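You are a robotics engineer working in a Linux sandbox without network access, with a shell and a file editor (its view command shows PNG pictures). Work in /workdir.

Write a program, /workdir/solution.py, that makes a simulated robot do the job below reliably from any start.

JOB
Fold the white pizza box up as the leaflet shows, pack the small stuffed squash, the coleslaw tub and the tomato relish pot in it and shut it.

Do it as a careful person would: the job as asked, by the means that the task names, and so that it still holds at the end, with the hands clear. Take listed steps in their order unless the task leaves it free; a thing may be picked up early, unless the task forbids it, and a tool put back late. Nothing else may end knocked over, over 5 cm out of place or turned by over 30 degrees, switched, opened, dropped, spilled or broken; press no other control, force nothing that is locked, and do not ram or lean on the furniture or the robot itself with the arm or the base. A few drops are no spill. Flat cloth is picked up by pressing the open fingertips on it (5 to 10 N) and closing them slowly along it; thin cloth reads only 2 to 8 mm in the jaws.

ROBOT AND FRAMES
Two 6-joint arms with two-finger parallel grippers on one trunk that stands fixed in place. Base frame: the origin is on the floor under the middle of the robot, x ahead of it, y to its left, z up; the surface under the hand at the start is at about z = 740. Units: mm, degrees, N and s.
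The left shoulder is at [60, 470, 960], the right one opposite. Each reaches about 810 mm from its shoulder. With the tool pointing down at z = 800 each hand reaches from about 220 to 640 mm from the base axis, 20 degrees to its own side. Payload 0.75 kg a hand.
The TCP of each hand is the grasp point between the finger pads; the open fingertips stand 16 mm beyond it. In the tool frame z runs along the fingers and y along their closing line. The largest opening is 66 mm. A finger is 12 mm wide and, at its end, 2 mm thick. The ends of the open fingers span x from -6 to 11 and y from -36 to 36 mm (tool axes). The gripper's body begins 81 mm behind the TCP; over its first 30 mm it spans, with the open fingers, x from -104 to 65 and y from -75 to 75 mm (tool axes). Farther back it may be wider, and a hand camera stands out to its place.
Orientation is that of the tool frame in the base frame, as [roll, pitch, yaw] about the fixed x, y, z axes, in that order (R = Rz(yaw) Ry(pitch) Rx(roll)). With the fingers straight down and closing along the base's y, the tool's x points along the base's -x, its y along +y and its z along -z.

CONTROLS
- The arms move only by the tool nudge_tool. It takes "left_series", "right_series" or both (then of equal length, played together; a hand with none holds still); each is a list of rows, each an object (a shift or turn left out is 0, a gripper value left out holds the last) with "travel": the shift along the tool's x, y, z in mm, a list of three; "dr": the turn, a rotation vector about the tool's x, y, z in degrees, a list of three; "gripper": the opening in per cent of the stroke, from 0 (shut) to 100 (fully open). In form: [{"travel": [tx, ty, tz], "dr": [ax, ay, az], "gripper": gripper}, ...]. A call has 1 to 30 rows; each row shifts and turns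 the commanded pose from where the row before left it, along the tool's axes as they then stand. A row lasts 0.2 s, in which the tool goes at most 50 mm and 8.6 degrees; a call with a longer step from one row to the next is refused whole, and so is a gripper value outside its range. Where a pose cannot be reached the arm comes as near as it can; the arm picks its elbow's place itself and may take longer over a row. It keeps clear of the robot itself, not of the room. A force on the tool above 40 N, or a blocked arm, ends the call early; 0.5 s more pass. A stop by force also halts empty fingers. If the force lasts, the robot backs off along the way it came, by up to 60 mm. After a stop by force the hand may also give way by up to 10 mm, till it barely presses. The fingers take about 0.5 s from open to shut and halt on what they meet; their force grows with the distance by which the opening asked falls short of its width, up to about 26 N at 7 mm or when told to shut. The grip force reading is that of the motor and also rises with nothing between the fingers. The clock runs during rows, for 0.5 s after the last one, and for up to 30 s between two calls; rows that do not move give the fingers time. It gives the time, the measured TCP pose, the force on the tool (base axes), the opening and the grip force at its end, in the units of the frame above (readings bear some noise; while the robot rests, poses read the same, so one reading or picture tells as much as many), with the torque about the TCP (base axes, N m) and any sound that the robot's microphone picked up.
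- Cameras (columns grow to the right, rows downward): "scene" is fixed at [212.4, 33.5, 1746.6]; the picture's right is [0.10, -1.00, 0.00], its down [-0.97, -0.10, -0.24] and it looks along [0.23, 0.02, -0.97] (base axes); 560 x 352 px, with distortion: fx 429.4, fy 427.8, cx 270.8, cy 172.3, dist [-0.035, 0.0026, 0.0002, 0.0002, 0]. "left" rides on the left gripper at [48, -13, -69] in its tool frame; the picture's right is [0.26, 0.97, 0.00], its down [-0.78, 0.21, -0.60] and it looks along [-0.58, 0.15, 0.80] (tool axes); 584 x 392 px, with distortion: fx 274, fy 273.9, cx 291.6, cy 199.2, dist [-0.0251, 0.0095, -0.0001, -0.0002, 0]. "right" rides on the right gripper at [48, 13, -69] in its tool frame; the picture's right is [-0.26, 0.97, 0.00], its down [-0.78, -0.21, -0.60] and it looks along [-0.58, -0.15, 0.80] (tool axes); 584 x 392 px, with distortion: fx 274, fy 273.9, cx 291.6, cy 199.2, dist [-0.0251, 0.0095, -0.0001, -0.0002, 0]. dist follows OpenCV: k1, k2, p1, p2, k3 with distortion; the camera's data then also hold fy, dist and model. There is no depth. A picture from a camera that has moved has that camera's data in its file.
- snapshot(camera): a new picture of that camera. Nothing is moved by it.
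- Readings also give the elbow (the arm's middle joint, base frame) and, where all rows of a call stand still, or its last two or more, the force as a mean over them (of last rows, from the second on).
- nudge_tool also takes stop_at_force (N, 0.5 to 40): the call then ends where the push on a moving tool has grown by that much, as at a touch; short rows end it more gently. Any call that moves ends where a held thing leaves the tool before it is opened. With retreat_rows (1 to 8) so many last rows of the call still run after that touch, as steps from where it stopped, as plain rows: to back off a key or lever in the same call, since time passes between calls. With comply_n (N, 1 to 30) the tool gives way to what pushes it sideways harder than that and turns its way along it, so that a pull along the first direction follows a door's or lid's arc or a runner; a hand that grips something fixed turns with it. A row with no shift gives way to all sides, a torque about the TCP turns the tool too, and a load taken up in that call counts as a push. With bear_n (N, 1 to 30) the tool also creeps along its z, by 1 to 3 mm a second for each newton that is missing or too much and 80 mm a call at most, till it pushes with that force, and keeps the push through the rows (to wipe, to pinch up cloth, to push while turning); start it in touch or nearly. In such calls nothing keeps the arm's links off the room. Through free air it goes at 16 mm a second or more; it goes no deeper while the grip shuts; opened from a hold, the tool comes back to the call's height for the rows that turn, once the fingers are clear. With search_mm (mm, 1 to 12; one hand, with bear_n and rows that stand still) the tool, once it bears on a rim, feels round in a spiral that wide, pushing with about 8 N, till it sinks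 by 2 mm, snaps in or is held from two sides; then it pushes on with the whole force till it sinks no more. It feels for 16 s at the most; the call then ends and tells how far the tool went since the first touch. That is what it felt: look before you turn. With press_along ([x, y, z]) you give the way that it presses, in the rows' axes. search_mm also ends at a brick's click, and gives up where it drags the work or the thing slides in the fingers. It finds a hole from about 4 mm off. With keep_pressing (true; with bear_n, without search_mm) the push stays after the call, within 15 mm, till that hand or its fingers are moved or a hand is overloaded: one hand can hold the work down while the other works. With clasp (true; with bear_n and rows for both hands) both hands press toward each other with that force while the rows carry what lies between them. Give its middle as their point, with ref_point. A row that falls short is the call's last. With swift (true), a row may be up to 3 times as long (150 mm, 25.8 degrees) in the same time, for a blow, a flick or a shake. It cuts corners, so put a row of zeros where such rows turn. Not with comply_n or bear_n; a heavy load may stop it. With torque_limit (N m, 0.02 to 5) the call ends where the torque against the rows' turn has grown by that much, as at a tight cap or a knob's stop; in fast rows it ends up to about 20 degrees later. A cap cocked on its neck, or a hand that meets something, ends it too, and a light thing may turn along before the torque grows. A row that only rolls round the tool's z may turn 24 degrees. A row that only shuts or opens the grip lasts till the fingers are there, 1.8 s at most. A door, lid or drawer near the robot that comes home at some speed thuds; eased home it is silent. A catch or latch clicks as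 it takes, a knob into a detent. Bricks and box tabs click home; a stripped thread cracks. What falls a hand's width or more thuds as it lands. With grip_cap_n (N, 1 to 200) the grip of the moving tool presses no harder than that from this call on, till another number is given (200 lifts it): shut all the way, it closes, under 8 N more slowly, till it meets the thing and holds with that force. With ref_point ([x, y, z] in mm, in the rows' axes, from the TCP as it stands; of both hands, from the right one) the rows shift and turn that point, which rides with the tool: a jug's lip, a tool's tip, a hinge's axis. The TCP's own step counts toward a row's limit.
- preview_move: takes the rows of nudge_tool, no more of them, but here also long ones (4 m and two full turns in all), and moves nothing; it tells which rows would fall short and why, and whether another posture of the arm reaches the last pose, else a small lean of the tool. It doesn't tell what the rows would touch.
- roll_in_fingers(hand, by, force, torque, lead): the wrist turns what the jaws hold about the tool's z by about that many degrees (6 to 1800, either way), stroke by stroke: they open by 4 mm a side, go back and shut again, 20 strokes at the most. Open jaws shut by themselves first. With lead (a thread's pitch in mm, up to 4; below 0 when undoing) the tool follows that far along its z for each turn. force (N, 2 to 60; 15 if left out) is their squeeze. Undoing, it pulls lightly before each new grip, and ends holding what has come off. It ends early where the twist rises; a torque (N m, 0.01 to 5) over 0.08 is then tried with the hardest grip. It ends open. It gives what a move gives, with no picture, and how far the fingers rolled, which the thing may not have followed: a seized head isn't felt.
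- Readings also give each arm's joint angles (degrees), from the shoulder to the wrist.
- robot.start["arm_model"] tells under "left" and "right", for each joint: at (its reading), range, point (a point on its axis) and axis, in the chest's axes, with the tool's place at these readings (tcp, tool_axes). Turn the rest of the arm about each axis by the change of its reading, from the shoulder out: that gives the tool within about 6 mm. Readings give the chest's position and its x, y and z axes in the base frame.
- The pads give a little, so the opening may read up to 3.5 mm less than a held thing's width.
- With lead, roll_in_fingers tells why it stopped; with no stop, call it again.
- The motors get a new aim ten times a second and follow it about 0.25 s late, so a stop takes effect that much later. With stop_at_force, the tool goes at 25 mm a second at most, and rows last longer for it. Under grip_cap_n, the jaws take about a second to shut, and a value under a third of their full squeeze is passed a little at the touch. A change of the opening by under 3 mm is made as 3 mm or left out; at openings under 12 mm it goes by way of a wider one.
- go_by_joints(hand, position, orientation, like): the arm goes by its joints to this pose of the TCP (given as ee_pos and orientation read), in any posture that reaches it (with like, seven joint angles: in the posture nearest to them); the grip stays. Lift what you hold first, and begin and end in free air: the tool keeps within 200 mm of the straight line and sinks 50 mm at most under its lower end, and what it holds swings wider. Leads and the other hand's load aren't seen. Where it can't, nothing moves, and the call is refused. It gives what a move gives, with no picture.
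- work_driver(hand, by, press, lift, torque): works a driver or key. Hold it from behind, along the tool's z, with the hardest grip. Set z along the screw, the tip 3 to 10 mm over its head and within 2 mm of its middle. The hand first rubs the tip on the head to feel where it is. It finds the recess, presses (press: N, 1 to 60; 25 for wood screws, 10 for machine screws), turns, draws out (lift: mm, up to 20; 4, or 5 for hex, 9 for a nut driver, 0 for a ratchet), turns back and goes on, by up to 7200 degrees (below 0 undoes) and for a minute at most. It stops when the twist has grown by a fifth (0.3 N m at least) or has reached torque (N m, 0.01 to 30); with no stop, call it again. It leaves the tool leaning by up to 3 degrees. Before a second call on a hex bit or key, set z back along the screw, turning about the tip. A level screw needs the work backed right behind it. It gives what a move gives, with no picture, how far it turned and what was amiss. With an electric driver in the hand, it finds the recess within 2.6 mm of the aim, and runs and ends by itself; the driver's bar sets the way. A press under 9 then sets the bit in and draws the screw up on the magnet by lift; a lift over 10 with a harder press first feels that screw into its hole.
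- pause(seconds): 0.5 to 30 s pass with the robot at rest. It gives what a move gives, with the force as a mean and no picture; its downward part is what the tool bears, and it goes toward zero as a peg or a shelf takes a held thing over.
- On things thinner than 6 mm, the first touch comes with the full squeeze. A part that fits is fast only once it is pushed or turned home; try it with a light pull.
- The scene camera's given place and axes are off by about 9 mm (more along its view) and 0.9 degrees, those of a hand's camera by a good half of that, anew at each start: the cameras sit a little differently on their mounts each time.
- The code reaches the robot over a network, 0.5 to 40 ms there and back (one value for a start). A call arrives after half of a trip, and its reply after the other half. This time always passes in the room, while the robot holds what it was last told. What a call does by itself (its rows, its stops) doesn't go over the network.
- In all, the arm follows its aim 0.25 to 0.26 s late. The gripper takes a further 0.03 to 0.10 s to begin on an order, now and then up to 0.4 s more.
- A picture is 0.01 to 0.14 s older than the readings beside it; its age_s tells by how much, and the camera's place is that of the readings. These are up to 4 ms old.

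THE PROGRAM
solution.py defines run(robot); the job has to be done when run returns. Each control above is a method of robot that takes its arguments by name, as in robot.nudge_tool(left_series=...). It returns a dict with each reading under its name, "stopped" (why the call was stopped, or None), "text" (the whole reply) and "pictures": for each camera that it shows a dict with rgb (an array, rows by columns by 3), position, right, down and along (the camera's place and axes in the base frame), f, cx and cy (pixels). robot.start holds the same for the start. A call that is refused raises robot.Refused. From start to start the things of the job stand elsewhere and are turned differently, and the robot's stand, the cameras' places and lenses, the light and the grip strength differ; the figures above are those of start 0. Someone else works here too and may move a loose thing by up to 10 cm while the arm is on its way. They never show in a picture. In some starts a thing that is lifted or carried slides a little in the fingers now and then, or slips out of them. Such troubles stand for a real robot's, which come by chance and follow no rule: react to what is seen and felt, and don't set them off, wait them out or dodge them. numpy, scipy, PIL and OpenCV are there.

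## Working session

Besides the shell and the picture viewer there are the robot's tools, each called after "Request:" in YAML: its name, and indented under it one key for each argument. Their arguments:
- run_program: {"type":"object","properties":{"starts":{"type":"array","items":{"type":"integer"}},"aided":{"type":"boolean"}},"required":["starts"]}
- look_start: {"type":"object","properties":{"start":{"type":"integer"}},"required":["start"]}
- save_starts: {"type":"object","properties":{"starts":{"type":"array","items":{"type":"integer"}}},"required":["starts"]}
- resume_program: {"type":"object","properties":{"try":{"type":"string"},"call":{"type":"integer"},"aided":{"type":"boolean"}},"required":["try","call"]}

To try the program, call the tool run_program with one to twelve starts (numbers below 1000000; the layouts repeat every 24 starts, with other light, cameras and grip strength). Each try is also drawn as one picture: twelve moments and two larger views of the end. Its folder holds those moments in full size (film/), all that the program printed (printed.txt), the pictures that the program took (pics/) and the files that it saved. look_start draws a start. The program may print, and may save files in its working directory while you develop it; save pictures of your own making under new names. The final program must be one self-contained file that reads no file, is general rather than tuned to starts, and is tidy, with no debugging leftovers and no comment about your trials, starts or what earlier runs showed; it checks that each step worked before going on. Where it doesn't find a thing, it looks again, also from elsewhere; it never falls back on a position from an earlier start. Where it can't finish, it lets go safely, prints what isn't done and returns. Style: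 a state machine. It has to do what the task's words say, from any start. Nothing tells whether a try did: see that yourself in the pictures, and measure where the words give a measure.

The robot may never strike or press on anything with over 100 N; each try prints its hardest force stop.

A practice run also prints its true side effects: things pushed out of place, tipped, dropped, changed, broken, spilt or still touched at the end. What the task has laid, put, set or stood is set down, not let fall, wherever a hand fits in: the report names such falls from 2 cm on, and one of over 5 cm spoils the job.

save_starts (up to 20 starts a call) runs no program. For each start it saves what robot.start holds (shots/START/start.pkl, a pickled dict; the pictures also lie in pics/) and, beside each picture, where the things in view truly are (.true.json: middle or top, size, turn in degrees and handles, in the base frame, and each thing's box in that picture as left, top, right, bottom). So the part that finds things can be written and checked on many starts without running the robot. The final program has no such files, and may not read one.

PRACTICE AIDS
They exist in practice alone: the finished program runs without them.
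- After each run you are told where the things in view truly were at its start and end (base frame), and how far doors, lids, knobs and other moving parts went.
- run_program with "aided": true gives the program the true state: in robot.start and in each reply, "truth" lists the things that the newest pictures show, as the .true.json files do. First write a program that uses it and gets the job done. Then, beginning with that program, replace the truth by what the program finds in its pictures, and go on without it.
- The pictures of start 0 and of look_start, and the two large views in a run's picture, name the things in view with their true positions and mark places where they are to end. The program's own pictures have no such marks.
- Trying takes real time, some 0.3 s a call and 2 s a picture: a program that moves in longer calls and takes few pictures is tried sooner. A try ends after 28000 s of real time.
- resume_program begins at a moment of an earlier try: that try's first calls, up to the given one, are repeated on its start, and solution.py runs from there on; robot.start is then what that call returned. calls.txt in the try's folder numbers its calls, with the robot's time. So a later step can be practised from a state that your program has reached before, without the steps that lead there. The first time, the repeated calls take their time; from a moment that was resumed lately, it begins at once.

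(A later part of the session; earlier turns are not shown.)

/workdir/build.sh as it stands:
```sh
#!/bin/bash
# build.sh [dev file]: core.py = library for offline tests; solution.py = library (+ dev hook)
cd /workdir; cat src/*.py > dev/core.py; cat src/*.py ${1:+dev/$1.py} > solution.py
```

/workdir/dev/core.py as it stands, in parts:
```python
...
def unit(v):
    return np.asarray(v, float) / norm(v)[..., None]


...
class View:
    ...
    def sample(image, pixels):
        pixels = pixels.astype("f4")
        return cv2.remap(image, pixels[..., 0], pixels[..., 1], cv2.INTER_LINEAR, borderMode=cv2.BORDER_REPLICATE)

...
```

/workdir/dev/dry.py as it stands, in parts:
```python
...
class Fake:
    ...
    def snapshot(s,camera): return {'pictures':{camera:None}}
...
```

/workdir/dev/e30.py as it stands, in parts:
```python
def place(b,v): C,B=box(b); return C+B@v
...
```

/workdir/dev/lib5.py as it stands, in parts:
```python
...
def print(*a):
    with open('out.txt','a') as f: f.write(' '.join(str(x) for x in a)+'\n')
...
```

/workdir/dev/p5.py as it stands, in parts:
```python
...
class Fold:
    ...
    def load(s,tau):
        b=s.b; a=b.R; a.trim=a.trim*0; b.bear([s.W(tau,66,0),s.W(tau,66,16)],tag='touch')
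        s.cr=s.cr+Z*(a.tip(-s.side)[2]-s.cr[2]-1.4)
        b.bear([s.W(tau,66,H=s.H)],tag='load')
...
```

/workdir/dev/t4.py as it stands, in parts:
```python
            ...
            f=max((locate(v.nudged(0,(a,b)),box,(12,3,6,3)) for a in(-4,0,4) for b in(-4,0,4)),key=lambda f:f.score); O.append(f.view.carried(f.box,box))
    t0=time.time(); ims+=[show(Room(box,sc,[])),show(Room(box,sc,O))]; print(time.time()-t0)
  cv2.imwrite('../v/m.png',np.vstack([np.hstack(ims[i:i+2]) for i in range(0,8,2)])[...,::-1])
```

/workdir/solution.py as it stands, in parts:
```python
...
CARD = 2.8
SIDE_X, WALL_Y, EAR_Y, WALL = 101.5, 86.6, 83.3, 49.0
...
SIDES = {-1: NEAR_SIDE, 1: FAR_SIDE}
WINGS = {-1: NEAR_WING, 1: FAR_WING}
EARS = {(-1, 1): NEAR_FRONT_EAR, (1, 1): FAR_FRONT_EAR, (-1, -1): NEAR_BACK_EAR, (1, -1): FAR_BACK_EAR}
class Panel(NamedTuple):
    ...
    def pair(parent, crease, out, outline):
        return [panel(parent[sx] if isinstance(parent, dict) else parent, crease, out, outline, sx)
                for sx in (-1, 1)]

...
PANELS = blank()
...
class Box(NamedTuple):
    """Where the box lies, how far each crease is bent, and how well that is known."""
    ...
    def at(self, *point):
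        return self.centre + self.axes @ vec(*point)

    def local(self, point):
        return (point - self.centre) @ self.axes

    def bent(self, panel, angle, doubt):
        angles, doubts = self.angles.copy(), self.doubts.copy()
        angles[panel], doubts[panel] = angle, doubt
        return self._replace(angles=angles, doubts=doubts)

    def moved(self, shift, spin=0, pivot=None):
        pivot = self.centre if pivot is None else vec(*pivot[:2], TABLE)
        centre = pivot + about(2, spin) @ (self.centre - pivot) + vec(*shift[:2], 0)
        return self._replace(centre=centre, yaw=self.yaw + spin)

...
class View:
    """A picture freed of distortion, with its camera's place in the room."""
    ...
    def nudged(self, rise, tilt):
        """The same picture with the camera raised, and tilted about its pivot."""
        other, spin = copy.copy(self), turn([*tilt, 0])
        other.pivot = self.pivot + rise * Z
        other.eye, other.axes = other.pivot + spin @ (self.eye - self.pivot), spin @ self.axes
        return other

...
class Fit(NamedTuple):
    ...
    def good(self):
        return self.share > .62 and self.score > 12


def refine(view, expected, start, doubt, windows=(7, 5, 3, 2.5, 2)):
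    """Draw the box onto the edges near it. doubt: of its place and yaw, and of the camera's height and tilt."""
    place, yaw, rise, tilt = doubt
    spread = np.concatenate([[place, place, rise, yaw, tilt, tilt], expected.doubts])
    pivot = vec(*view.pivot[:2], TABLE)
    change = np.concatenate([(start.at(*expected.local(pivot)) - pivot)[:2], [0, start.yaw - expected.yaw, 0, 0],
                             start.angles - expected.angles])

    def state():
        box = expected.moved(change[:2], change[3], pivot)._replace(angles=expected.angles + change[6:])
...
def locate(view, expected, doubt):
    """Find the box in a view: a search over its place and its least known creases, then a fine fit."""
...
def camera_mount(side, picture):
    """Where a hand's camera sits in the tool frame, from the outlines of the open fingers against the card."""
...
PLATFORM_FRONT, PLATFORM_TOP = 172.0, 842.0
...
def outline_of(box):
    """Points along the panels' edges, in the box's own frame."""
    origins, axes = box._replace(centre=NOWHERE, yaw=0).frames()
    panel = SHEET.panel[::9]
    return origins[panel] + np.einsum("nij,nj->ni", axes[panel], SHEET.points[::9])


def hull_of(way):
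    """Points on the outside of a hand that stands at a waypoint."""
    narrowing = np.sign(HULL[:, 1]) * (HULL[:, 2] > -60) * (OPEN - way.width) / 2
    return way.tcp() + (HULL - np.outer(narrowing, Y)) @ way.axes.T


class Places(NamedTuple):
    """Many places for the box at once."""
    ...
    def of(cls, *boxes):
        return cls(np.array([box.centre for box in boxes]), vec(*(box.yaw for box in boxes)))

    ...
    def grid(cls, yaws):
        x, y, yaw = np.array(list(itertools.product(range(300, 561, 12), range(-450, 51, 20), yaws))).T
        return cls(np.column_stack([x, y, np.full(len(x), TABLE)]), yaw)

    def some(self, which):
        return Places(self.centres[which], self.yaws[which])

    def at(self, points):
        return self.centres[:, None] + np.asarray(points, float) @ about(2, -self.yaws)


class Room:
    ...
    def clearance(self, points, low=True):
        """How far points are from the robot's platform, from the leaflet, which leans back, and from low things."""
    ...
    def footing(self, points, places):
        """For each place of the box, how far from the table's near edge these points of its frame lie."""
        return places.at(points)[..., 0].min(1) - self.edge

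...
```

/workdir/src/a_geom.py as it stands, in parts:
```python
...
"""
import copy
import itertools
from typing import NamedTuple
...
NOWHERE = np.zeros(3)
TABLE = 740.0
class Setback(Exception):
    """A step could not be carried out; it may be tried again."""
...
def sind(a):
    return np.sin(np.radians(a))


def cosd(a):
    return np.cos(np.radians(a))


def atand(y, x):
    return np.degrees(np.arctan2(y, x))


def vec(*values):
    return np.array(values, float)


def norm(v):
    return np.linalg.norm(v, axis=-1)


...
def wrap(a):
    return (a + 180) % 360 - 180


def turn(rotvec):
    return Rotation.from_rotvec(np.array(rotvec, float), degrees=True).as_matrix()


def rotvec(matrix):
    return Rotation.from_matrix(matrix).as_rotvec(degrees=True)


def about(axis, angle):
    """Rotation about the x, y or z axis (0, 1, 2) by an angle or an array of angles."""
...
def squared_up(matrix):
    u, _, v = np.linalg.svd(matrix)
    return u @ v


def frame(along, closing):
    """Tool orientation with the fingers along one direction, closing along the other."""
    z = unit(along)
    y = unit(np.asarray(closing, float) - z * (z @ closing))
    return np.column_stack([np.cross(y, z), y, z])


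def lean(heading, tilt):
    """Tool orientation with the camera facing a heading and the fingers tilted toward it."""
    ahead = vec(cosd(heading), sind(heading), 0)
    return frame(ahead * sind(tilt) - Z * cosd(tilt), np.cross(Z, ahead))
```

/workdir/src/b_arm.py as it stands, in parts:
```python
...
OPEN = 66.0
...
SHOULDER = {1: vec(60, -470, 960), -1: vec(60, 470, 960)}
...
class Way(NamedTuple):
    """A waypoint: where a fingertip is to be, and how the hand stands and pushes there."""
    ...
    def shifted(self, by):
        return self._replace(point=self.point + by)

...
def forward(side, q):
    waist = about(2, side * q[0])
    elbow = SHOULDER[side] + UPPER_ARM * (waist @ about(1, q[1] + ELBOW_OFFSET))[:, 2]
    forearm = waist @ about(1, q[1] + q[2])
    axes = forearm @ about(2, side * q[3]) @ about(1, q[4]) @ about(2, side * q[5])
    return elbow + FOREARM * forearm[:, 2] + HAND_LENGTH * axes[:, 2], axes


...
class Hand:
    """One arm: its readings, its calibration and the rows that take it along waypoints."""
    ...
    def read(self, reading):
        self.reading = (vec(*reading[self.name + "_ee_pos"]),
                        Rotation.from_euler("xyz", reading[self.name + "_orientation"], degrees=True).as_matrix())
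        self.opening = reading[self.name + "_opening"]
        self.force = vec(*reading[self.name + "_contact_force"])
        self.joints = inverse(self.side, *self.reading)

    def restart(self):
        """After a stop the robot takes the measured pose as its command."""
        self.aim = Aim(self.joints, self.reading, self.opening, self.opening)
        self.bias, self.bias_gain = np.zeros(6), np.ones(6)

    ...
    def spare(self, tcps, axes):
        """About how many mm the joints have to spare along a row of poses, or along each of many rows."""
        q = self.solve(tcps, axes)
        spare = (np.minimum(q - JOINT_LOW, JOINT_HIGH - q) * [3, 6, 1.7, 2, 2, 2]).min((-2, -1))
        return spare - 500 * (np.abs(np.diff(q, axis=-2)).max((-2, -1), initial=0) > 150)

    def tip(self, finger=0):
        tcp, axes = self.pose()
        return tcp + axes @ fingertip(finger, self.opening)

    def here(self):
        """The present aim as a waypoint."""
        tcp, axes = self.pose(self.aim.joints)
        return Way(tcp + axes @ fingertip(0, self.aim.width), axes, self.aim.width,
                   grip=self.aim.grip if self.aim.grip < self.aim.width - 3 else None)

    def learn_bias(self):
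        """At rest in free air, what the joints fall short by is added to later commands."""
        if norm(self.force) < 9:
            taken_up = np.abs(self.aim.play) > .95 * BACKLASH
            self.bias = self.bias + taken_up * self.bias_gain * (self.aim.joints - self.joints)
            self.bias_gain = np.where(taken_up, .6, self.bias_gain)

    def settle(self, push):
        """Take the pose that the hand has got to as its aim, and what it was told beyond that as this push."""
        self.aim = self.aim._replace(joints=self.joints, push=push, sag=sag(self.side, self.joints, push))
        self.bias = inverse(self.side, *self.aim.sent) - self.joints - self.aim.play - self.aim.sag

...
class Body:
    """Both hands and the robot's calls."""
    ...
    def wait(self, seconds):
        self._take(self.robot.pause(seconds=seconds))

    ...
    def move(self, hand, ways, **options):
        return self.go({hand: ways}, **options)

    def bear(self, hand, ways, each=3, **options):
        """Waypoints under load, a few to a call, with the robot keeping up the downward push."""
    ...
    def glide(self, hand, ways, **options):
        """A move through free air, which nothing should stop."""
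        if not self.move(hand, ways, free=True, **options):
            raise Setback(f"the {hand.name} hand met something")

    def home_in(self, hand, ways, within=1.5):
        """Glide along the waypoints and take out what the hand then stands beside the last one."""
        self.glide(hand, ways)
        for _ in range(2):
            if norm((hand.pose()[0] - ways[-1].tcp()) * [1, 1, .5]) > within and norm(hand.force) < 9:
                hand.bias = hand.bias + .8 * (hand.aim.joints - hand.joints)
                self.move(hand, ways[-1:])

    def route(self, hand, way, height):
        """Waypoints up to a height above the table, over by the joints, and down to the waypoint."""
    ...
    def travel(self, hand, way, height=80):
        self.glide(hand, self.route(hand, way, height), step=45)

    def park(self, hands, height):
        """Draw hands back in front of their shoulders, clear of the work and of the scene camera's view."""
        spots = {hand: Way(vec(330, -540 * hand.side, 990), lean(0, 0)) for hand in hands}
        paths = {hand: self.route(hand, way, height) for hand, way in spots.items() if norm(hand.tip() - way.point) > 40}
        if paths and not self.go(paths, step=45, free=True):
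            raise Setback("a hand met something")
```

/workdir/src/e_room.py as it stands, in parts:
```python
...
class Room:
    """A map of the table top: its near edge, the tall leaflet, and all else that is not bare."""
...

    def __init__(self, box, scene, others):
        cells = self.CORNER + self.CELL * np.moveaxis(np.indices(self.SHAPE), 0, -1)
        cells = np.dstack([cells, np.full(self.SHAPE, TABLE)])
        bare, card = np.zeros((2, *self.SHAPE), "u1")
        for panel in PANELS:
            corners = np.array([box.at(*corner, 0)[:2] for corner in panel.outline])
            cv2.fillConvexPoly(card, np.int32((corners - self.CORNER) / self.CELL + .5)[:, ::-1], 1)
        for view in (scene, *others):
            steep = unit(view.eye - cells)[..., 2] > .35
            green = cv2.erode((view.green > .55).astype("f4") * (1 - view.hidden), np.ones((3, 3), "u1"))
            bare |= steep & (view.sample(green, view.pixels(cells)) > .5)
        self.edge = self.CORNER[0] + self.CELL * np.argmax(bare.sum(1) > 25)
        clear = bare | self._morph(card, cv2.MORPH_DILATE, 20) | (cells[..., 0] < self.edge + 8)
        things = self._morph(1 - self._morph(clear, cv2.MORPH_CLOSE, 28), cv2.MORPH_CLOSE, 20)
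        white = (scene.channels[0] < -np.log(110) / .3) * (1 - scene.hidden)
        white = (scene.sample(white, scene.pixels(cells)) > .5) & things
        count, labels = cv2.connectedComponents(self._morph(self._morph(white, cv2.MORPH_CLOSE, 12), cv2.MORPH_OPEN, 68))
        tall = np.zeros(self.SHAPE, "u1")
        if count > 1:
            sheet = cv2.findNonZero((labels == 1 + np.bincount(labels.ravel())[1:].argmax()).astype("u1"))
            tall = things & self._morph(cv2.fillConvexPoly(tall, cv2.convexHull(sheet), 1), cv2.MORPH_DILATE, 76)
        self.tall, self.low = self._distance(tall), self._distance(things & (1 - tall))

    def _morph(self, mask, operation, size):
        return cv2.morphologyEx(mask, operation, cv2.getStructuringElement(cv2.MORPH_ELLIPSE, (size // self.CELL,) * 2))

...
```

View /workdir/v/m.png

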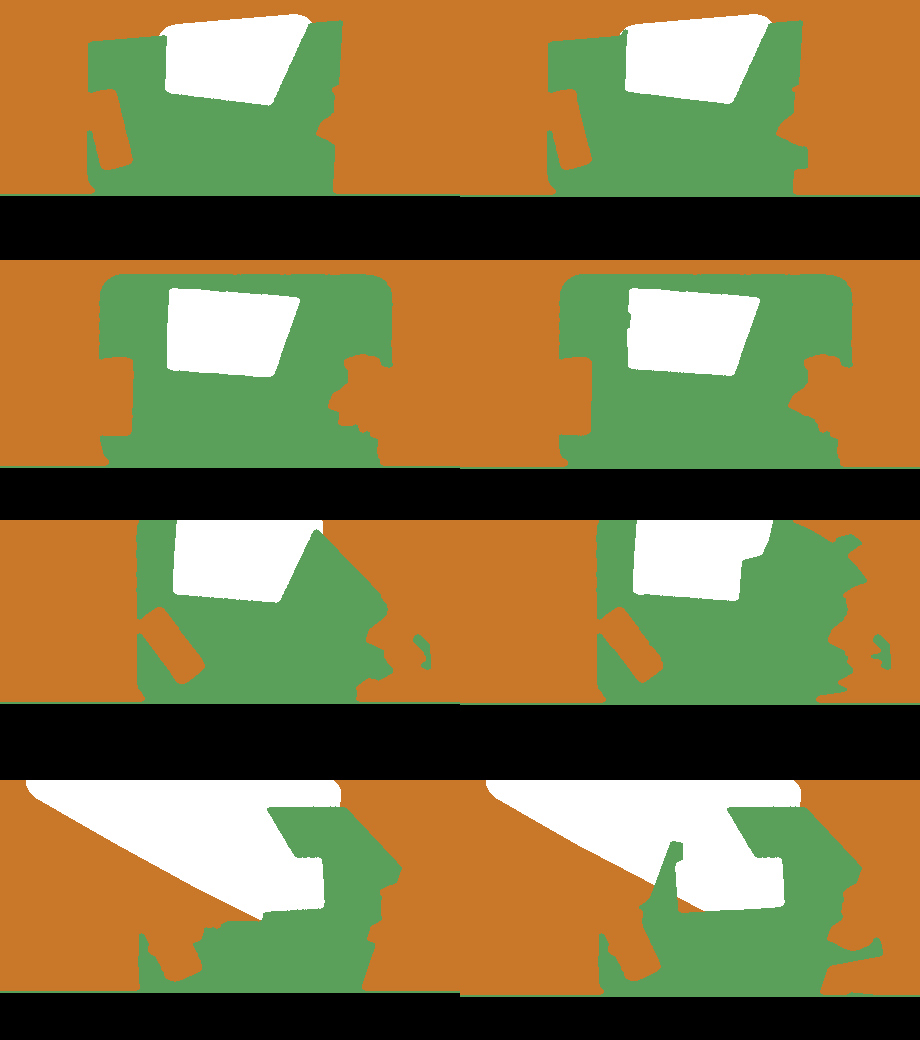

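```bash
cd /workdir; python3 - <<'E'
s=open('src/e_room.py').read()
s=s.replace("def __init__(self, box, scene, others):","def __init__(self, box, views):")
s=s.replace('''        bare, card = np.zeros((2, *self.SHAPE), "u1")''','''        bare, white, card = np.zeros((3, *self.SHAPE), "u1")''')
s=s.replace('''        for view in (scene, *others):
            steep = unit(view.eye - cells)[..., 2] > .35
''','''        for view in views:
            pixels, steep = view.pixels(cells), unit(view.eye - cells)[..., 2] > .35
''')
s=s.replace('''            bare |= steep & (view.sample(green, view.pixels(cells)) > .5)
''','''            bright = (view.channels[0] < -np.log(110) / .3) * (1 - view.hidden)
            bare |= steep & (view.sample(green, pixels) > .5)
            white |= steep & (view.sample(bright, pixels) > .5)
''')
s=s.replace('''        white = (scene.channels[0] < -np.log(110) / .3) * (1 - scene.hidden)
        white = (scene.sample(white, scene.pixels(cells)) > .5) & things
        count, labels = cv2.connectedComponents(self._morph(self._morph(white, cv2.MORPH_CLOSE, 12), cv2.MORPH_OPEN, 68))
''','''        white = self._morph(self._morph(white & things, cv2.MORPH_CLOSE, 12), cv2.MORPH_OPEN, 76)
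        count, labels = cv2.connectedComponents(white)
''')
open('src/e_room.py','w').write(s)
s=open('/workdir/dev/t4.py').read()
s=s.replace("Room(box,sc,[])","Room(box,[sc])").replace("Room(box,sc,O)","Room(box,[sc]+O)")
open('/workdir/dev/t4.py','w').write(s)
E
./build.sh; cd dev; python3 t4.py; python3 -c "
import pickle,numpy as np
for st in range(24):
    s=pickle.load(open(f'../shots/{st}/start.pkl','rb')); print(st,np.round(s['pictures']['scene']['position']),np.round(s['left_ee_pos']),np.round(s['right_ee_pos']))"
```

```text
0.08905959129333496
0.08448433876037598
0.0761716365814209
0.09594058990478516
0 [ 212.   34. 1747.] [ 319.  324. 1025.] [350. -36. 984.]
1 [ 108.  260. 1930.] [ 302.  739. 1000.] [ 386. -155.  969.]
2 [ 184.  -75. 1756.] [ 368.  196. 1003.] [ 346.  -67. 1013.]
3 [ 178.   26. 1806.] [ 379.  300. 1071.] [ 278.  -78. 1064.]
4 [ 109. -132. 1738.] [ 352.  224. 1068.] [340. -90. 968.]
5 [-104. -298. 2121.] [377. 178. 996.] [ 331. -123. 1051.]
6 [ 177. -786. 1528.] [ 270.  104. 1072.] [ 327. -131. 1045.]
7 [  55.   55. 2089.] [ 402.  395. 1032.] [ 286.  -40. 1054.]
8 [  50. -268. 1758.] [ 269.  105. 1061.] [ 367. -198. 1023.]
9 [ 152.   55. 1738.] [ 333.  117. 1000.] [ 340. -242.  984.]
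10 [ 171. -175. 1767.] [ 320.  151. 1043.] [ 324. -139. 1001.]
11 [ 281.  -10. 1748.] [371. 191. 984.] [ 368. -197.  998.]
12 [  82.  -87. 2069.] [410. 202. 975.] [ 379. -174.  990.]
13 [ 182. -123. 1798.] [ 390.  225. 1018.] [ 350.  -44. 1030.]
14 [ -267. -1060.  2157.] [ 335.  110. 1016.] [ 361. -210. 1049.]
15 [ 284.  -19. 1818.] [ 355.  221. 1076.] [ 350.  -44. 1021.]
16 [ 168.  -50. 1804.] [ 315.  161. 1043.] [ 280.  -66. 1050.]
17 [ 179.    7. 1786.] [ 418.  321. 1019.] [ 288.  -16. 1066.]
18 [ 296.   58. 1773.] [ 341.   89. 1039.] [ 397. -319.  975.]
19 [ 142. -227. 1754.] [ 348.   53. 1033.] [ 362. -207. 1004.]
20 [ 242.  120. 1789.] [374. 304. 981.] [350. -37. 975.]
21 [ 162.   32. 1732.] [356. 296. 968.] [350. -39. 993.]
22 [ 162. -974. 1392.] [287. -12. 946.] [ 419. -426.  995.]
23 [ 246. -244. 1802.] [324. 141. 990.] [ 321. -146. 1014.]
```

View /workdir/v/m.png

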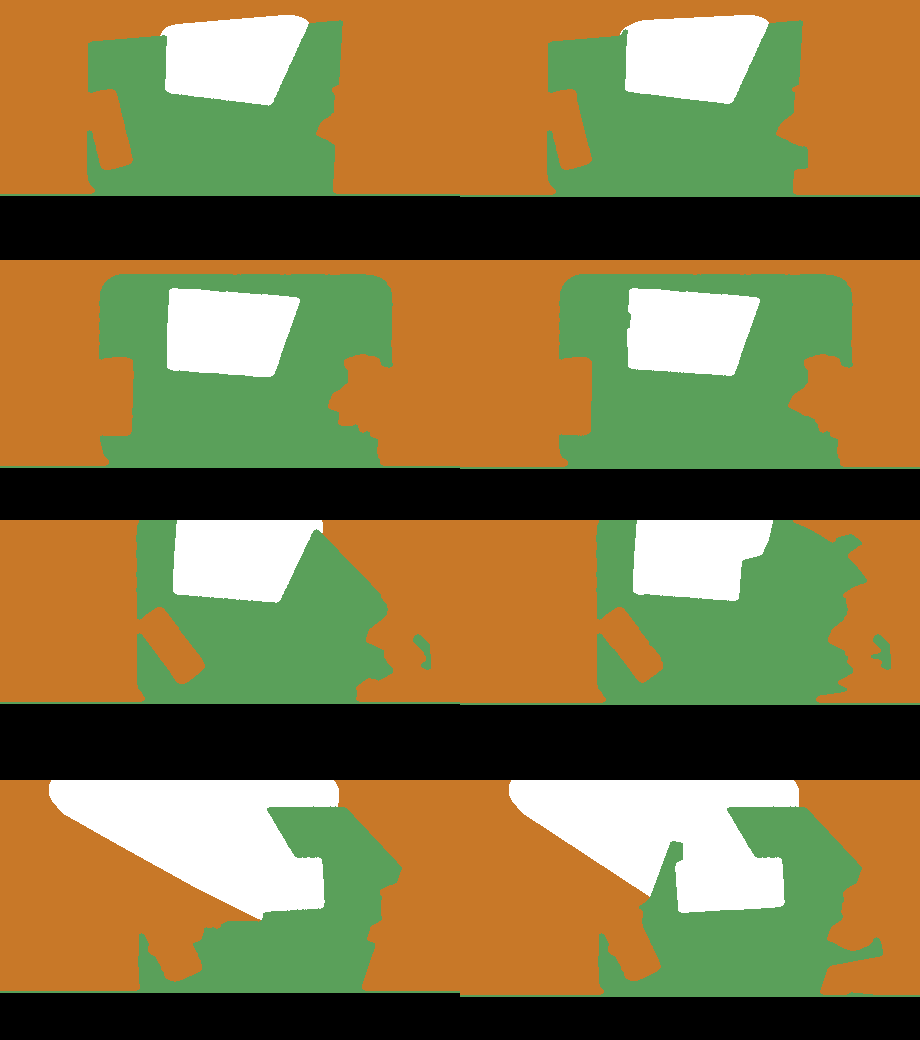

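```bash
cd /workdir; cat > src/f_work.py <<'E'


# ---------------------------------------------------------------- the workplace

# Doubts for a look: of the box's place and yaw, and of the camera's height and tilt.
HELD, NUDGED, LOST = (6, 2, .5, .5), (14, 4, 2, .5), (50, 14, 2, .5)
ENOUGH, AMPLE = 25, 50


class Step:
    """Something to do to the box. For planning it names its hands' key waypoints, by side, in the box's frame."""
    keys = {}
    spots = ()  # where fingertips bear, which has to be on the table

    def margin(self, work, places):
        margins = [work.room.leeway(work.hands[side], ways, places) for side, ways in self.keys.items()]
        if self.spots:
            margins.append(work.room.footing(self.spots, places) + 12)
        return np.min(margins, 0)


class Drag(Step):
    """Press on the middle of the flat blank and draw it over the table."""
    PRESS = 14

    def __init__(self, heading):
        self.way = Way(vec(0, -72, CARD), lean(heading, 0))
        self.keys, self.spots = {1: [self.way]}, [self.way.point]

    def carry(self, work, path):
        hand = work.right
        work.approach(hand, self.way.shifted(Z * 80))
        work.glide(hand, work.placed([self.way.shifted(Z * 8)]))
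        work.touch(hand, self.way._replace(push=-Z * self.PRESS))
        push = self.PRESS * (.45 * unit(path[-1].centre - work.box.centre) - Z)
        work.move(hand, [self.way.placed(box)._replace(push=push) for box in (work.box, path[-1])], step=15)
        work.box = path[-1]
        work.withdraw(hand, [self.way, self.way.shifted(Z * 80)])


class Slide(Step):
    """Pinch a wall that stands and steer the box by it."""

    def __init__(self, point, across):
        self.way = Way(point, frame(-Z, across), 24)
        self.keys = {1: [self.way]}

    def carry(self, work, path):
        hand, above = work.right, self.way.shifted(Z * (work.ceiling() - self.way.point[2]))._replace(width=OPEN)
        pinched = self.way._replace(width=4, grip=0)
        work.approach(hand, above)
        work.home_in(hand, work.placed([self.way.shifted(Z * 34)]), within=2.5)
        work.glide(hand, work.placed([self.way]))
        work.move(hand, work.placed([pinched] * 3), grip_cap_n=200)
        if 1 < hand.opening < 12:
            work.move(hand, [pinched.shifted(Z).placed(box) for box in path], step=25)
            work.box = path[-1]
        work.withdraw(hand, [self.way.shifted(Z)] * 2 + [self.way.shifted(Z * 34), above])


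class Workplace(Body):
    """The robot together with what it knows of the box and the room."""

    def __init__(self, robot):
        super().__init__(robot)
        self.box = Box(vec(420, -150, TABLE), 0)
        self.room = self.scene_camera = None

    # -- seeing

    def scene_view(self, picture):
        given = vec(*picture["position"]), squared_up(np.array([picture[k] for k in ("right", "down", "along")]).T)
        return View(picture, *(self.scene_camera or given), self.box.centre)

    @staticmethod
    def hand_view(hand, picture, joints=None):
        (tcp, axes), (eye, lens) = hand.pose(joints), hand.camera
        return View(picture, tcp + axes @ eye, axes @ lens, tcp)

    def fit(self, view, doubts):
        """The best fit to a view, searched for ever more widely until one is convincing; None without a good one."""
        expected, fits = self.box._replace(doubts=np.maximum(self.box.doubts, np.where(self.box.angles > 5, 2, .7))), []
        for doubt in doubts:
            fits.append(locate(view, expected, doubt))
            if fits[-1].good() and fits[-1].share > .75:
                break
        return max((fit for fit in fits if fit.good()), key=lambda fit: fit.score, default=None)

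    def see(self, hand, doubts=(NUDGED, LOST)):
        """Bring the box, and the hand's height and tilt, up to date from its camera; tells whether that worked."""
        view = self.hand_view(hand, self.picture(hand.name))
        fit = self.fit(view, doubts)
        if fit:
            self.box = fit.box
            hand.rise += fit.view.pivot[2] - view.pivot[2]
            hand.twist = fit.view.axes @ view.axes.T @ hand.twist
        return fit

    def see_from_above(self):
        """Look for the box with the fixed camera, with both hands out of the way."""
        self.park(self.hands.values(), self.ceiling())
        picture = self.picture("scene")
        return self.fit(self.scene_view(picture), [(14, 4, 10, 1), (110, 24, 10, 1)]), picture

    def viewpoints(self, hand):
        """Waypoints from which a hand sees the box from different sides, with its wrist in different postures."""
        target = self.box.at(0, -30, 0)
        bearing, top = atand(*(target - SHOULDER[hand.side])[1::-1]), self.ceiling()
        for swing, back, height, tilt, roll in ((30, 130, 170, -10, 0), (-30, 100, 170, -10, 0), (90, 100, 150, 0, 0),
                                                (40, 0, 95, 0, -35), (-50, 0, 95, 0, 35), (-90, 60, 150, 0, 0),
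                                                (0, 160, 130, 15, 0), (30, 170, 140, 20, -20), (-30, 170, 140, 20, 20)):
            heading = bearing + swing * hand.side
            ahead = vec(cosd(heading), sind(heading), 0)
            way = Way(target - back * ahead + Z * max(height, top + 10), turn(ahead * roll * hand.side) @ lean(heading, tilt))
            clear = self.room is None or self.room.clearance(hull_of(way)).min() > 15
            if clear and hand.spare(way.tcp()[None], way.axes[None]) > 8 and way.point[0] > PLATFORM_FRONT + 50:
                yield way

    def find(self, hand, unsure=()):
        """Look for the box from other viewpoints, then from above, until it is found and these creases are known."""
        for way in itertools.islice(self.viewpoints(hand), 3):
            self.travel(hand, way, self.ceiling())
            if self.see(hand) and all(self.box.doubts[panel] < 4 for panel in unsure):
                return
        fit = self.see_from_above()[0]
        if not fit:
            self.box = self.box._replace(doubts=np.where(self.box.angles > 5, np.maximum(self.box.doubts, 8), 2))
            raise Setback("the box is not to be seen")
        self.box = fit.box

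    # -- calibration

    def survey(self):
        """Find the blank, calibrate the right arm and the fixed camera on it, and map the table."""
        self.scene_camera = None
        before = self.see_from_above()[0]
        if not before:
            self.box = self.box.moved(self.box.axes @ vec(0, 40, 0))
            self.find(self.right)
            raise Setback("the box is not to be seen from above")
        self.box = before.box
        views = self.calibrate(self.right)
        known, self.box = self.box, before.box
        after, picture = self.see_from_above()
        if not after or norm(after.box.centre - before.box.centre) > 6:
            raise Setback("the box was moved")
        view, self.box = after.view.carried(after.box, known), known
        self.scene_camera = view.eye, view.axes
        self.room = Room(known, views + [view, self.scene_view(self.robot.start["pictures"]["scene"])])

    def calibrate(self, hand):
        """Find a camera's mount and its arm's joint offsets from pictures of the box. Returns their views."""
        shots = []
        for way in itertools.islice(self.viewpoints(hand), 6):
            self.travel(hand, way, max(self.ceiling(), 95))
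            shots.append((hand.joints, self.picture(hand.name)))
        agreed, camera = max((camera_mount(hand.side, picture) for _, picture in shots),
                             key=lambda result: result[0], default=(0, None))
        if agreed < .7:
            raise Setback(f"the {hand.name} fingers are not to be made out")
        hand.camera, sightings = camera, []
        for joints, picture in shots:
            view = self.hand_view(hand, picture, joints)
            expected = self.box._replace(doubts=np.minimum(self.box.doubts, 1.5))
            fit = max((locate(view.nudged(0, tilt), expected, (16, 3, 6, 3))
                       for tilt in itertools.product((-4, 0, 4), repeat=2)), key=lambda fit: fit.score)
            fit = refine(fit.view, fit.box._replace(angles=expected.angles, doubts=expected.doubts / 2), fit.box,
                         (30, 10, 30, 10), (4, 3, 2))
            if fit.good():
                sightings.append((joints, fit))
        if len(sightings) < 3:
            raise Setback(f"the {hand.name} camera does not show the box well enough")
        self.box = hand.calibrate(sightings, self.box, known=self.room is not None)
        return [fit.view.carried(fit.box, self.box) for _, fit in sightings]

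    # -- working at the box

    def placed(self, ways):
        return [way.placed(self.box) for way in ways]

    def ceiling(self):
        """A height at which the fingertips pass over the box and the food."""
        return max(75, outline_of(self.box)[:, 2].max() + 22)

    def approach(self, hand, way):
        """Take a hand to a waypoint over the box and look there."""
        aimed = way.placed(self.box)
        self.travel(hand, aimed, self.ceiling())
        if not self.see(hand):
            self.find(hand)
        if norm(way.placed(self.box).point - hand.tip(way.finger)) > 22:
            raise Setback("the box was not where it had been")

    def withdraw(self, hand, ways, bent=()):
        """Leave the box along the waypoints and look at what has become of it, and of these creases."""
        ways = self.placed(ways)
        if not self.move(hand, ways + ways[-1:], free=True):
            self.glide(hand, ways[-1:] * 2)
        if not self.see(hand) or any(self.box.doubts[panel] > 4 for panel in bent):
            self.find(hand, bent)

    def expect(self, panel, angle, beside=()):
        """Allow for a crease having been bent to rest at about this angle, or less, and for its neighbours yielding."""
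        before = self.box.angles[panel]
        self.box = self.box.bent(panel, (before + 3 * angle) / 4, 4 + .4 * abs(angle - before))
        for other in beside:
            self.box = self.box.bent(other, self.box.angles[other], 5)

    def touch(self, hand, way):
        """Press a fingertip on the card at a waypoint, which tells the hand's true height."""
        way = way.placed(self.box)
        self.move(hand, [way._replace(push=NOWHERE), way])
        hand.rise += way.point[2] - hand.tip(way.finger)[2]

    # -- planning

    def margins(self, options, places):
        return np.array([step.margin(self, places) for step in options])

    def choose(self, tasks, later=()):
        """A step that has room for one of the tasks, each a list of options. The box is moved if there is none."""
        for _ in range(4):
            margins = [self.margins(options, Places.of(self.box))[:, 0] for options in tasks]
            best = max(margin.max() for margin in margins)
            if best >= ENOUGH or not self.make_room(tasks, later, best):
                break
        if best < 0:
            raise Setback("there is no room to work at the box")
        options, margin = next(pair for pair in zip(tasks, margins) if pair[1].max() >= min(best, ENOUGH))
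        return options[np.argmax(np.minimum(margin, AMPLE))]

    def carriers(self):
        """The ways in which the box can be moved in its present shape."""
        angles = self.box.angles
        walls = [(vec(sx * (SIDE_X + 27 * cosd(angles[side])), y, 28), X) for sx, side in SIDES.items()
                 if angles[side] > 65 for y in ((40,) if angles[BACK] > 15 else (0, -40, 40))]
        if angles[[FRONT, TOP, INNER]].sum() > 255:
            walls += [(vec(x, WALL_Y - 3, 28), Y) for x in (-10, -55)]
        return ([Slide(point, across * way_round) for point, across in walls for way_round in (1, -1)]
                or [Drag(heading) for heading in (90, 0, -90)])

    def make_room(self, tasks, later, margin):
        """Move the box to where the tasks have more room than this margin; tells whether there is such a place."""
        carriers = self.carriers()
        places = Places.grid([self.box.yaw] if isinstance(carriers[0], Drag) else range(-100, 41, 10))
        berth = self.room.berth(self.box, places)
        places, berth = places.some(berth > 0), berth[berth > 0]
        now, afterwards = ([np.clip(self.margins(options, places).max(0), -20, AMPLE) for options in group]
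                           for group in (tasks, later))
        best = np.max(now, 0)
        worth = (2 * best + .3 * sum(now) + .25 * sum(afterwards) + .5 * np.minimum(berth, 30)
                 - .03 * norm(places.centres - self.box.centre) - .12 * np.abs(places.yaws - self.box.yaw))
        for index in [index for index in np.argsort(-worth) if best[index] > margin + 6][:400:4]:
            shift, spin = places.centres[index] - self.box.centre, places.yaws[index] - self.box.yaw
            path = [self.box.moved(u * shift, u * spin) for u in np.linspace(0, 1, 9)]
            berth, leeway = self.room.berth(self.box, Places.of(*path)), self.margins(carriers, Places.of(*path)).min(1)
            if berth.min() > min(0, berth[0] - 3) and leeway.max() > 10:
                carriers[np.argmax(np.minimum(leeway, AMPLE))].carry(self, path[1:])
                return True
        return False
E
cat > src/g_fold.py <<'E'


# ---------------------------------------------------------------- folding

class Crease(NamedTuple):
    """How a panel is bent up. Card springs back by about half, so it is bent well past where it is to rest."""
    panel: int
    length: float
    places: tuple  # along the crease
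    rest: float  # the least angle at which it has to stay
    goal: float  # of a stroke
    hold: float = 0
    sweep: tuple = ()  # goal, radius and hold of the stroke that folds a panel over once it stands
    beside: tuple = ()


FRONT_EARS = (NEAR_FRONT_EAR, FAR_FRONT_EAR)
SIDE_CREASES = [Crease(side, 48.6, (0, -45, 45), 79, 132, 0, (165, 30, 8)) for side in SIDES.values()]
ROLL_CREASE = Crease(TOP, 53, (-10, 15), 75, 135, 2, (150, 28, 3), (INNER, *FRONT_EARS))
WALL_CREASE = Crease(FRONT, 51, (-10, 15), 36, 86, 0, (), (TOP, INNER, NEAR_SIDE, FAR_SIDE, *FRONT_EARS))
LID_CREASES = [*(Crease(wing, 40.2, (0, -25, 25), 41, 88, 5) for wing in WINGS.values()),
               Crease(FLAP, 40.5, (0, -45, 45), 97, 125, 0, (178, 27, 10))]


class Stroke(Step):
    """The open fingers straddle a crease: the inner one holds the card down, the outer one takes the panel's edge up."""
    PRESS, STEEPEST, DEEPEST = 25, 47, 46
    ASIDE = 6

    def __init__(self, crease, along, finger):
        panel = PANELS[crease.panel]
        self.crease, self.finger = crease, finger
        self.out, self.axis = panel.out, np.cross(panel.out, Z)
        self.middle = panel.crease + along * self.axis + Z * CARD / 2
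        self.inset = 14  # of the inner fingertip, from the crease
        self.keys, self.spots = {1: [self.way(-7, OPEN)]}, [self.middle + self.out * (crease.length + 5)]
        self.inset = 40
        self.keys[1] += [self.way(0, OPEN, up=75), self.way(24, 50), self.way(self.STEEPEST, 40)]

    @classmethod
    def options(cls, crease):
        return [cls(crease, along, finger) for along in crease.places for finger in (1, -1)]

    def way(self, tilt, width, press=0, up=0, aside=0, grip=None):
        return Way(self.middle + self.out * (aside - self.inset) + Z * up, turn(self.axis * tilt) @ frame(-Z, self.out * self.finger),
                   width, -self.finger, -Z * press - self.out * 2 * (press > 20), grip)

    def widest(self, rest):
        """The inset at which the outer finger just clears the edge of a panel at this angle."""
        return OPEN - self.crease.length * (cosd(rest) - .1 * sind(rest))

    def span(self, angle, tilt):
        """The opening with the panel at this angle and its edge on the outer finger, which tapers."""
        length, inset = self.crease.length, self.inset
        height = length * sind(angle - tilt) - inset * sind(tilt)
        return inset * cosd(tilt) + length * cosd(angle - tilt) - .1 * height + CARD / 2 * abs(sind(angle - tilt))

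    def carried(self, rest, tilt):
        """The panel's angle if its edge stays where it first met the outer finger."""
        return tilt + np.degrees(np.arcsin(np.minimum(1, self.inset * sind(tilt) / self.crease.length + sind(rest))))

    def carry_out(self, work):
        hand, crease = work.right, self.crease
        self.inset = min(self.widest(work.box.angles[crease.panel]) - 4, self.DEEPEST)
        work.approach(hand, self.way(0, OPEN, up=work.ceiling(), aside=self.ASIDE))
        level = self.land(work)
        rest = work.box.angles[crease.panel]
        if crease.sweep and rest > 52:
            reached = self.sweep(work, *crease.sweep)
        else:
            reached = self.bend(work, rest, level)
        self.straighten(work, rest)
        work.expect(crease.panel, max(rest, .58 * (reached - 8)), crease.beside)
        work.withdraw(hand, [self.way(3, OPEN), self.way(3, OPEN, up=5, aside=-4),
                             self.way(0, OPEN, up=work.ceiling() + 10, aside=-4)], [crease.panel])

    def land(self, work):
        """Set the inner fingertip down and check where; returns the tilt at which the stroke begins."""
        hand, aside = work.right, self.ASIDE
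        for _ in range(3):
            rest = work.box.angles[self.crease.panel]
            self.inset = min(self.widest(rest) - 4, self.DEEPEST)
            if rest < 7:
                work.home_in(hand, work.placed([self.way(-7, OPEN, up=16, aside=aside), self.way(-7, OPEN, up=11)]))
                level = self.rock(work)
            else:
                work.home_in(hand, work.placed([self.way(0, OPEN, up=10, aside=aside), self.way(0, OPEN, up=6)]))
                work.touch(hand, self.way(0, OPEN, 16))
                level = 0
            work.see(hand, [HELD])
            self.inset = (self.middle - work.box.local(hand.tip(-self.finger))) @ self.out
            if 4 < self.inset < self.widest(work.box.angles[self.crease.panel]) + 1 and (rest >= 7 or level < -.6):
                work.bear(hand, work.placed([self.way(level, OPEN, self.PRESS)]))
                return level
            work.move(hand, work.placed([self.way(0, OPEN), self.way(0, OPEN, up=10)]))
            aside = 0
        raise Setback("the fingers do not come down across the crease")

    def rock(self, work):
        """Touch the table with the outer fingertip and the card with the inner; returns the tilt at which both touch."""
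        hand = work.right
        work.bear(hand, work.placed([self.way(-7, OPEN, up=5), self.way(-7, OPEN, 20, up=5)]))
        outer = hand.tip(self.finger)[2]
        work.bear(hand, work.placed([self.way(1, OPEN, 20)]))
        inner = hand.tip(-self.finger)[2]
        hand.rise += TABLE + CARD - inner
        return np.degrees((outer - inner) / OPEN)

    def bend(self, work, rest, level):
        """Pinch the edge and lean inward about the inner fingertip; returns about how far the panel got."""
        hand, goal = work.right, self.crease.goal
        tilts = np.arange(10, 31 if rest < 7 else self.STEEPEST + 1)
        top = tilts[min(np.searchsorted(self.carried(rest, tilts), goal), len(tilts) - 1)]
        ways = []
        for tilt in np.linspace(level, top, 10):
            angle = min(goal, self.carried(rest, tilt), tilt + max(45, rest + (goal - top - rest) * tilt / top))
            width = self.span(angle, tilt)
            ways.append(self.way(tilt, width - 2 * bool(ways), self.PRESS, grip=max(width - 11, self.span(goal, tilt) - 3)))
        work.bear(hand, work.placed(ways[:1] * 3), grip_cap_n=12 if rest < 7 else 11)
        if not work.bear(hand, work.placed(ways[1:])):
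            return (rest + angle) / 2
        if goal > 100 and angle > top + 42:
            widths = np.linspace(hand.opening, self.span(goal, top), 5)[[1, 2, 3, 4, 4]]
            work.move(hand, work.placed([self.way(top, width, self.PRESS) for width in widths]), swing=6, grip_cap_n=14)
            angle = goal
        if self.crease.hold and angle > goal - 10:
            work.wait(self.crease.hold)
        return angle

    def sweep(self, work, goal, radius, hold):
        """Fold a standing panel over with the outer fingertip on its face."""
        poses = [(15, 62), (28, 54)]
        for angle in np.linspace(110, goal, 6):
            out, up = self.inset + radius * cosd(angle) + 2.4 * sind(angle), radius * sind(angle) - 2.4 * cosd(angle) - 1.4
            poses.append((min(self.STEEPEST, atand(up, out)), np.hypot(out, up)))
        if work.bear(work.right, work.placed([self.way(*pose, self.PRESS - 2) for pose in poses]), grip_cap_n=200):
            work.wait(hold)
            work.move(work.right, work.placed([self.way(tilt, width + 3, 18) for tilt, width in poses[-2:0:-1]]))
        return goal

    def straighten(self, work, rest):
        """Let the panel spring back and stand the hand upright again, still holding the card down."""
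        hand = work.right
        along = hand.pose()[1][:, 2] @ work.box.axes
        top, width = max(atand(along @ self.out, -along[2]), 1), hand.opening
        ways = [self.way(top, width, 20, grip=width + 4)]
        for share in np.linspace(1, 0, int(top / 8) + 2)[1:]:
            ways.append(self.way(top * share, OPEN - max(0, 62 - width) * share ** (4 if rest < 7 else 1.4), 18))
        work.move(hand, work.placed(ways))


class WallStroke(Stroke):
    """The front wall is raised by its top corner. The inner finger then eases the rolled part back open a little."""
    STEEPEST, ASIDE = 45, 12

    def bend(self, work, rest, level):
        reached, hand = super().bend(work, rest, level), work.right
        if reached > self.crease.goal - 10:
            ways = [self.way(tilt, self.span(reached + 2 * (tilt < 20), tilt), self.PRESS) for tilt in (40, 33, 26, 19, 12, 6, 3)]
            if work.bear(hand, work.placed(ways), each=2, grip_cap_n=14):
                work.wait(8)
            work.box = work.box.bent(TOP, 64, 5)
        return reached


class Orbit(Step):
    """One fingertip holds the floor down near a corner while the other goes round it and pushes the ear in, low down.

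    Places are given from the corner: along the flat ear, inward, and with a lean that keeps the finger off the ear's top.
    """
    ANCHOR, PRESS, HOLD, REST = (-30, 25), 26, 3, 66
    PATH = [(12, -26, 14), (29, -4, 14), (30, 4, 14), (29, 12, 14), (25.5, 20, 12), (20, 26.5, 9), (12.5, 32, 6),
            (4, 35, 3), (-5.5, 36, 0), (-16, 33.5, 0)]
    BACK = [(-5.5, 36, 0), (4, 36, 0), (22, 25, 0)]

    def __init__(self, corner, finger):
        self.corner, self.finger = corner, finger
        self.keys = {1: [self.way(self.PATH[0], up=75)] + [self.way(place) for place in self.PATH[::3]]}
        self.spots = [self.keys[1][1].point]

    @classmethod
    def options(cls, corner):
        return [cls(corner, finger) for finger in (1, -1)]

    def way(self, place, press=0, up=0):
        (sx, sy), (along, inward, leaning) = self.corner, place
        anchor = vec(sx * (SIDE_X - self.ANCHOR[1]), sy * (EAR_Y + self.ANCHOR[0]), CARD)
        span = vec(-sx * (inward - self.ANCHOR[1]), sy * (along - self.ANCHOR[0]), 0)
        closing, onward = unit(span), sx * sy * np.cross(Z, unit(span))
        if np.cross(self.finger * closing, -Z) @ onward < 0:
            leaning *= 1.6
        axes = turn(np.cross(closing, Z) * 4.5) @ frame(onward * sind(leaning) - Z * cosd(leaning), self.finger * closing)
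        return Way(anchor + Z * (up + 5 * sind(leaning)), axes, min(OPEN, norm(span)), -self.finger, -Z * press)

    def carry_out(self, work):
        hand, ear, first, last = work.right, EARS[self.corner], self.PATH[0], self.BACK[-1]
        work.approach(hand, self.way(first, up=work.ceiling()))
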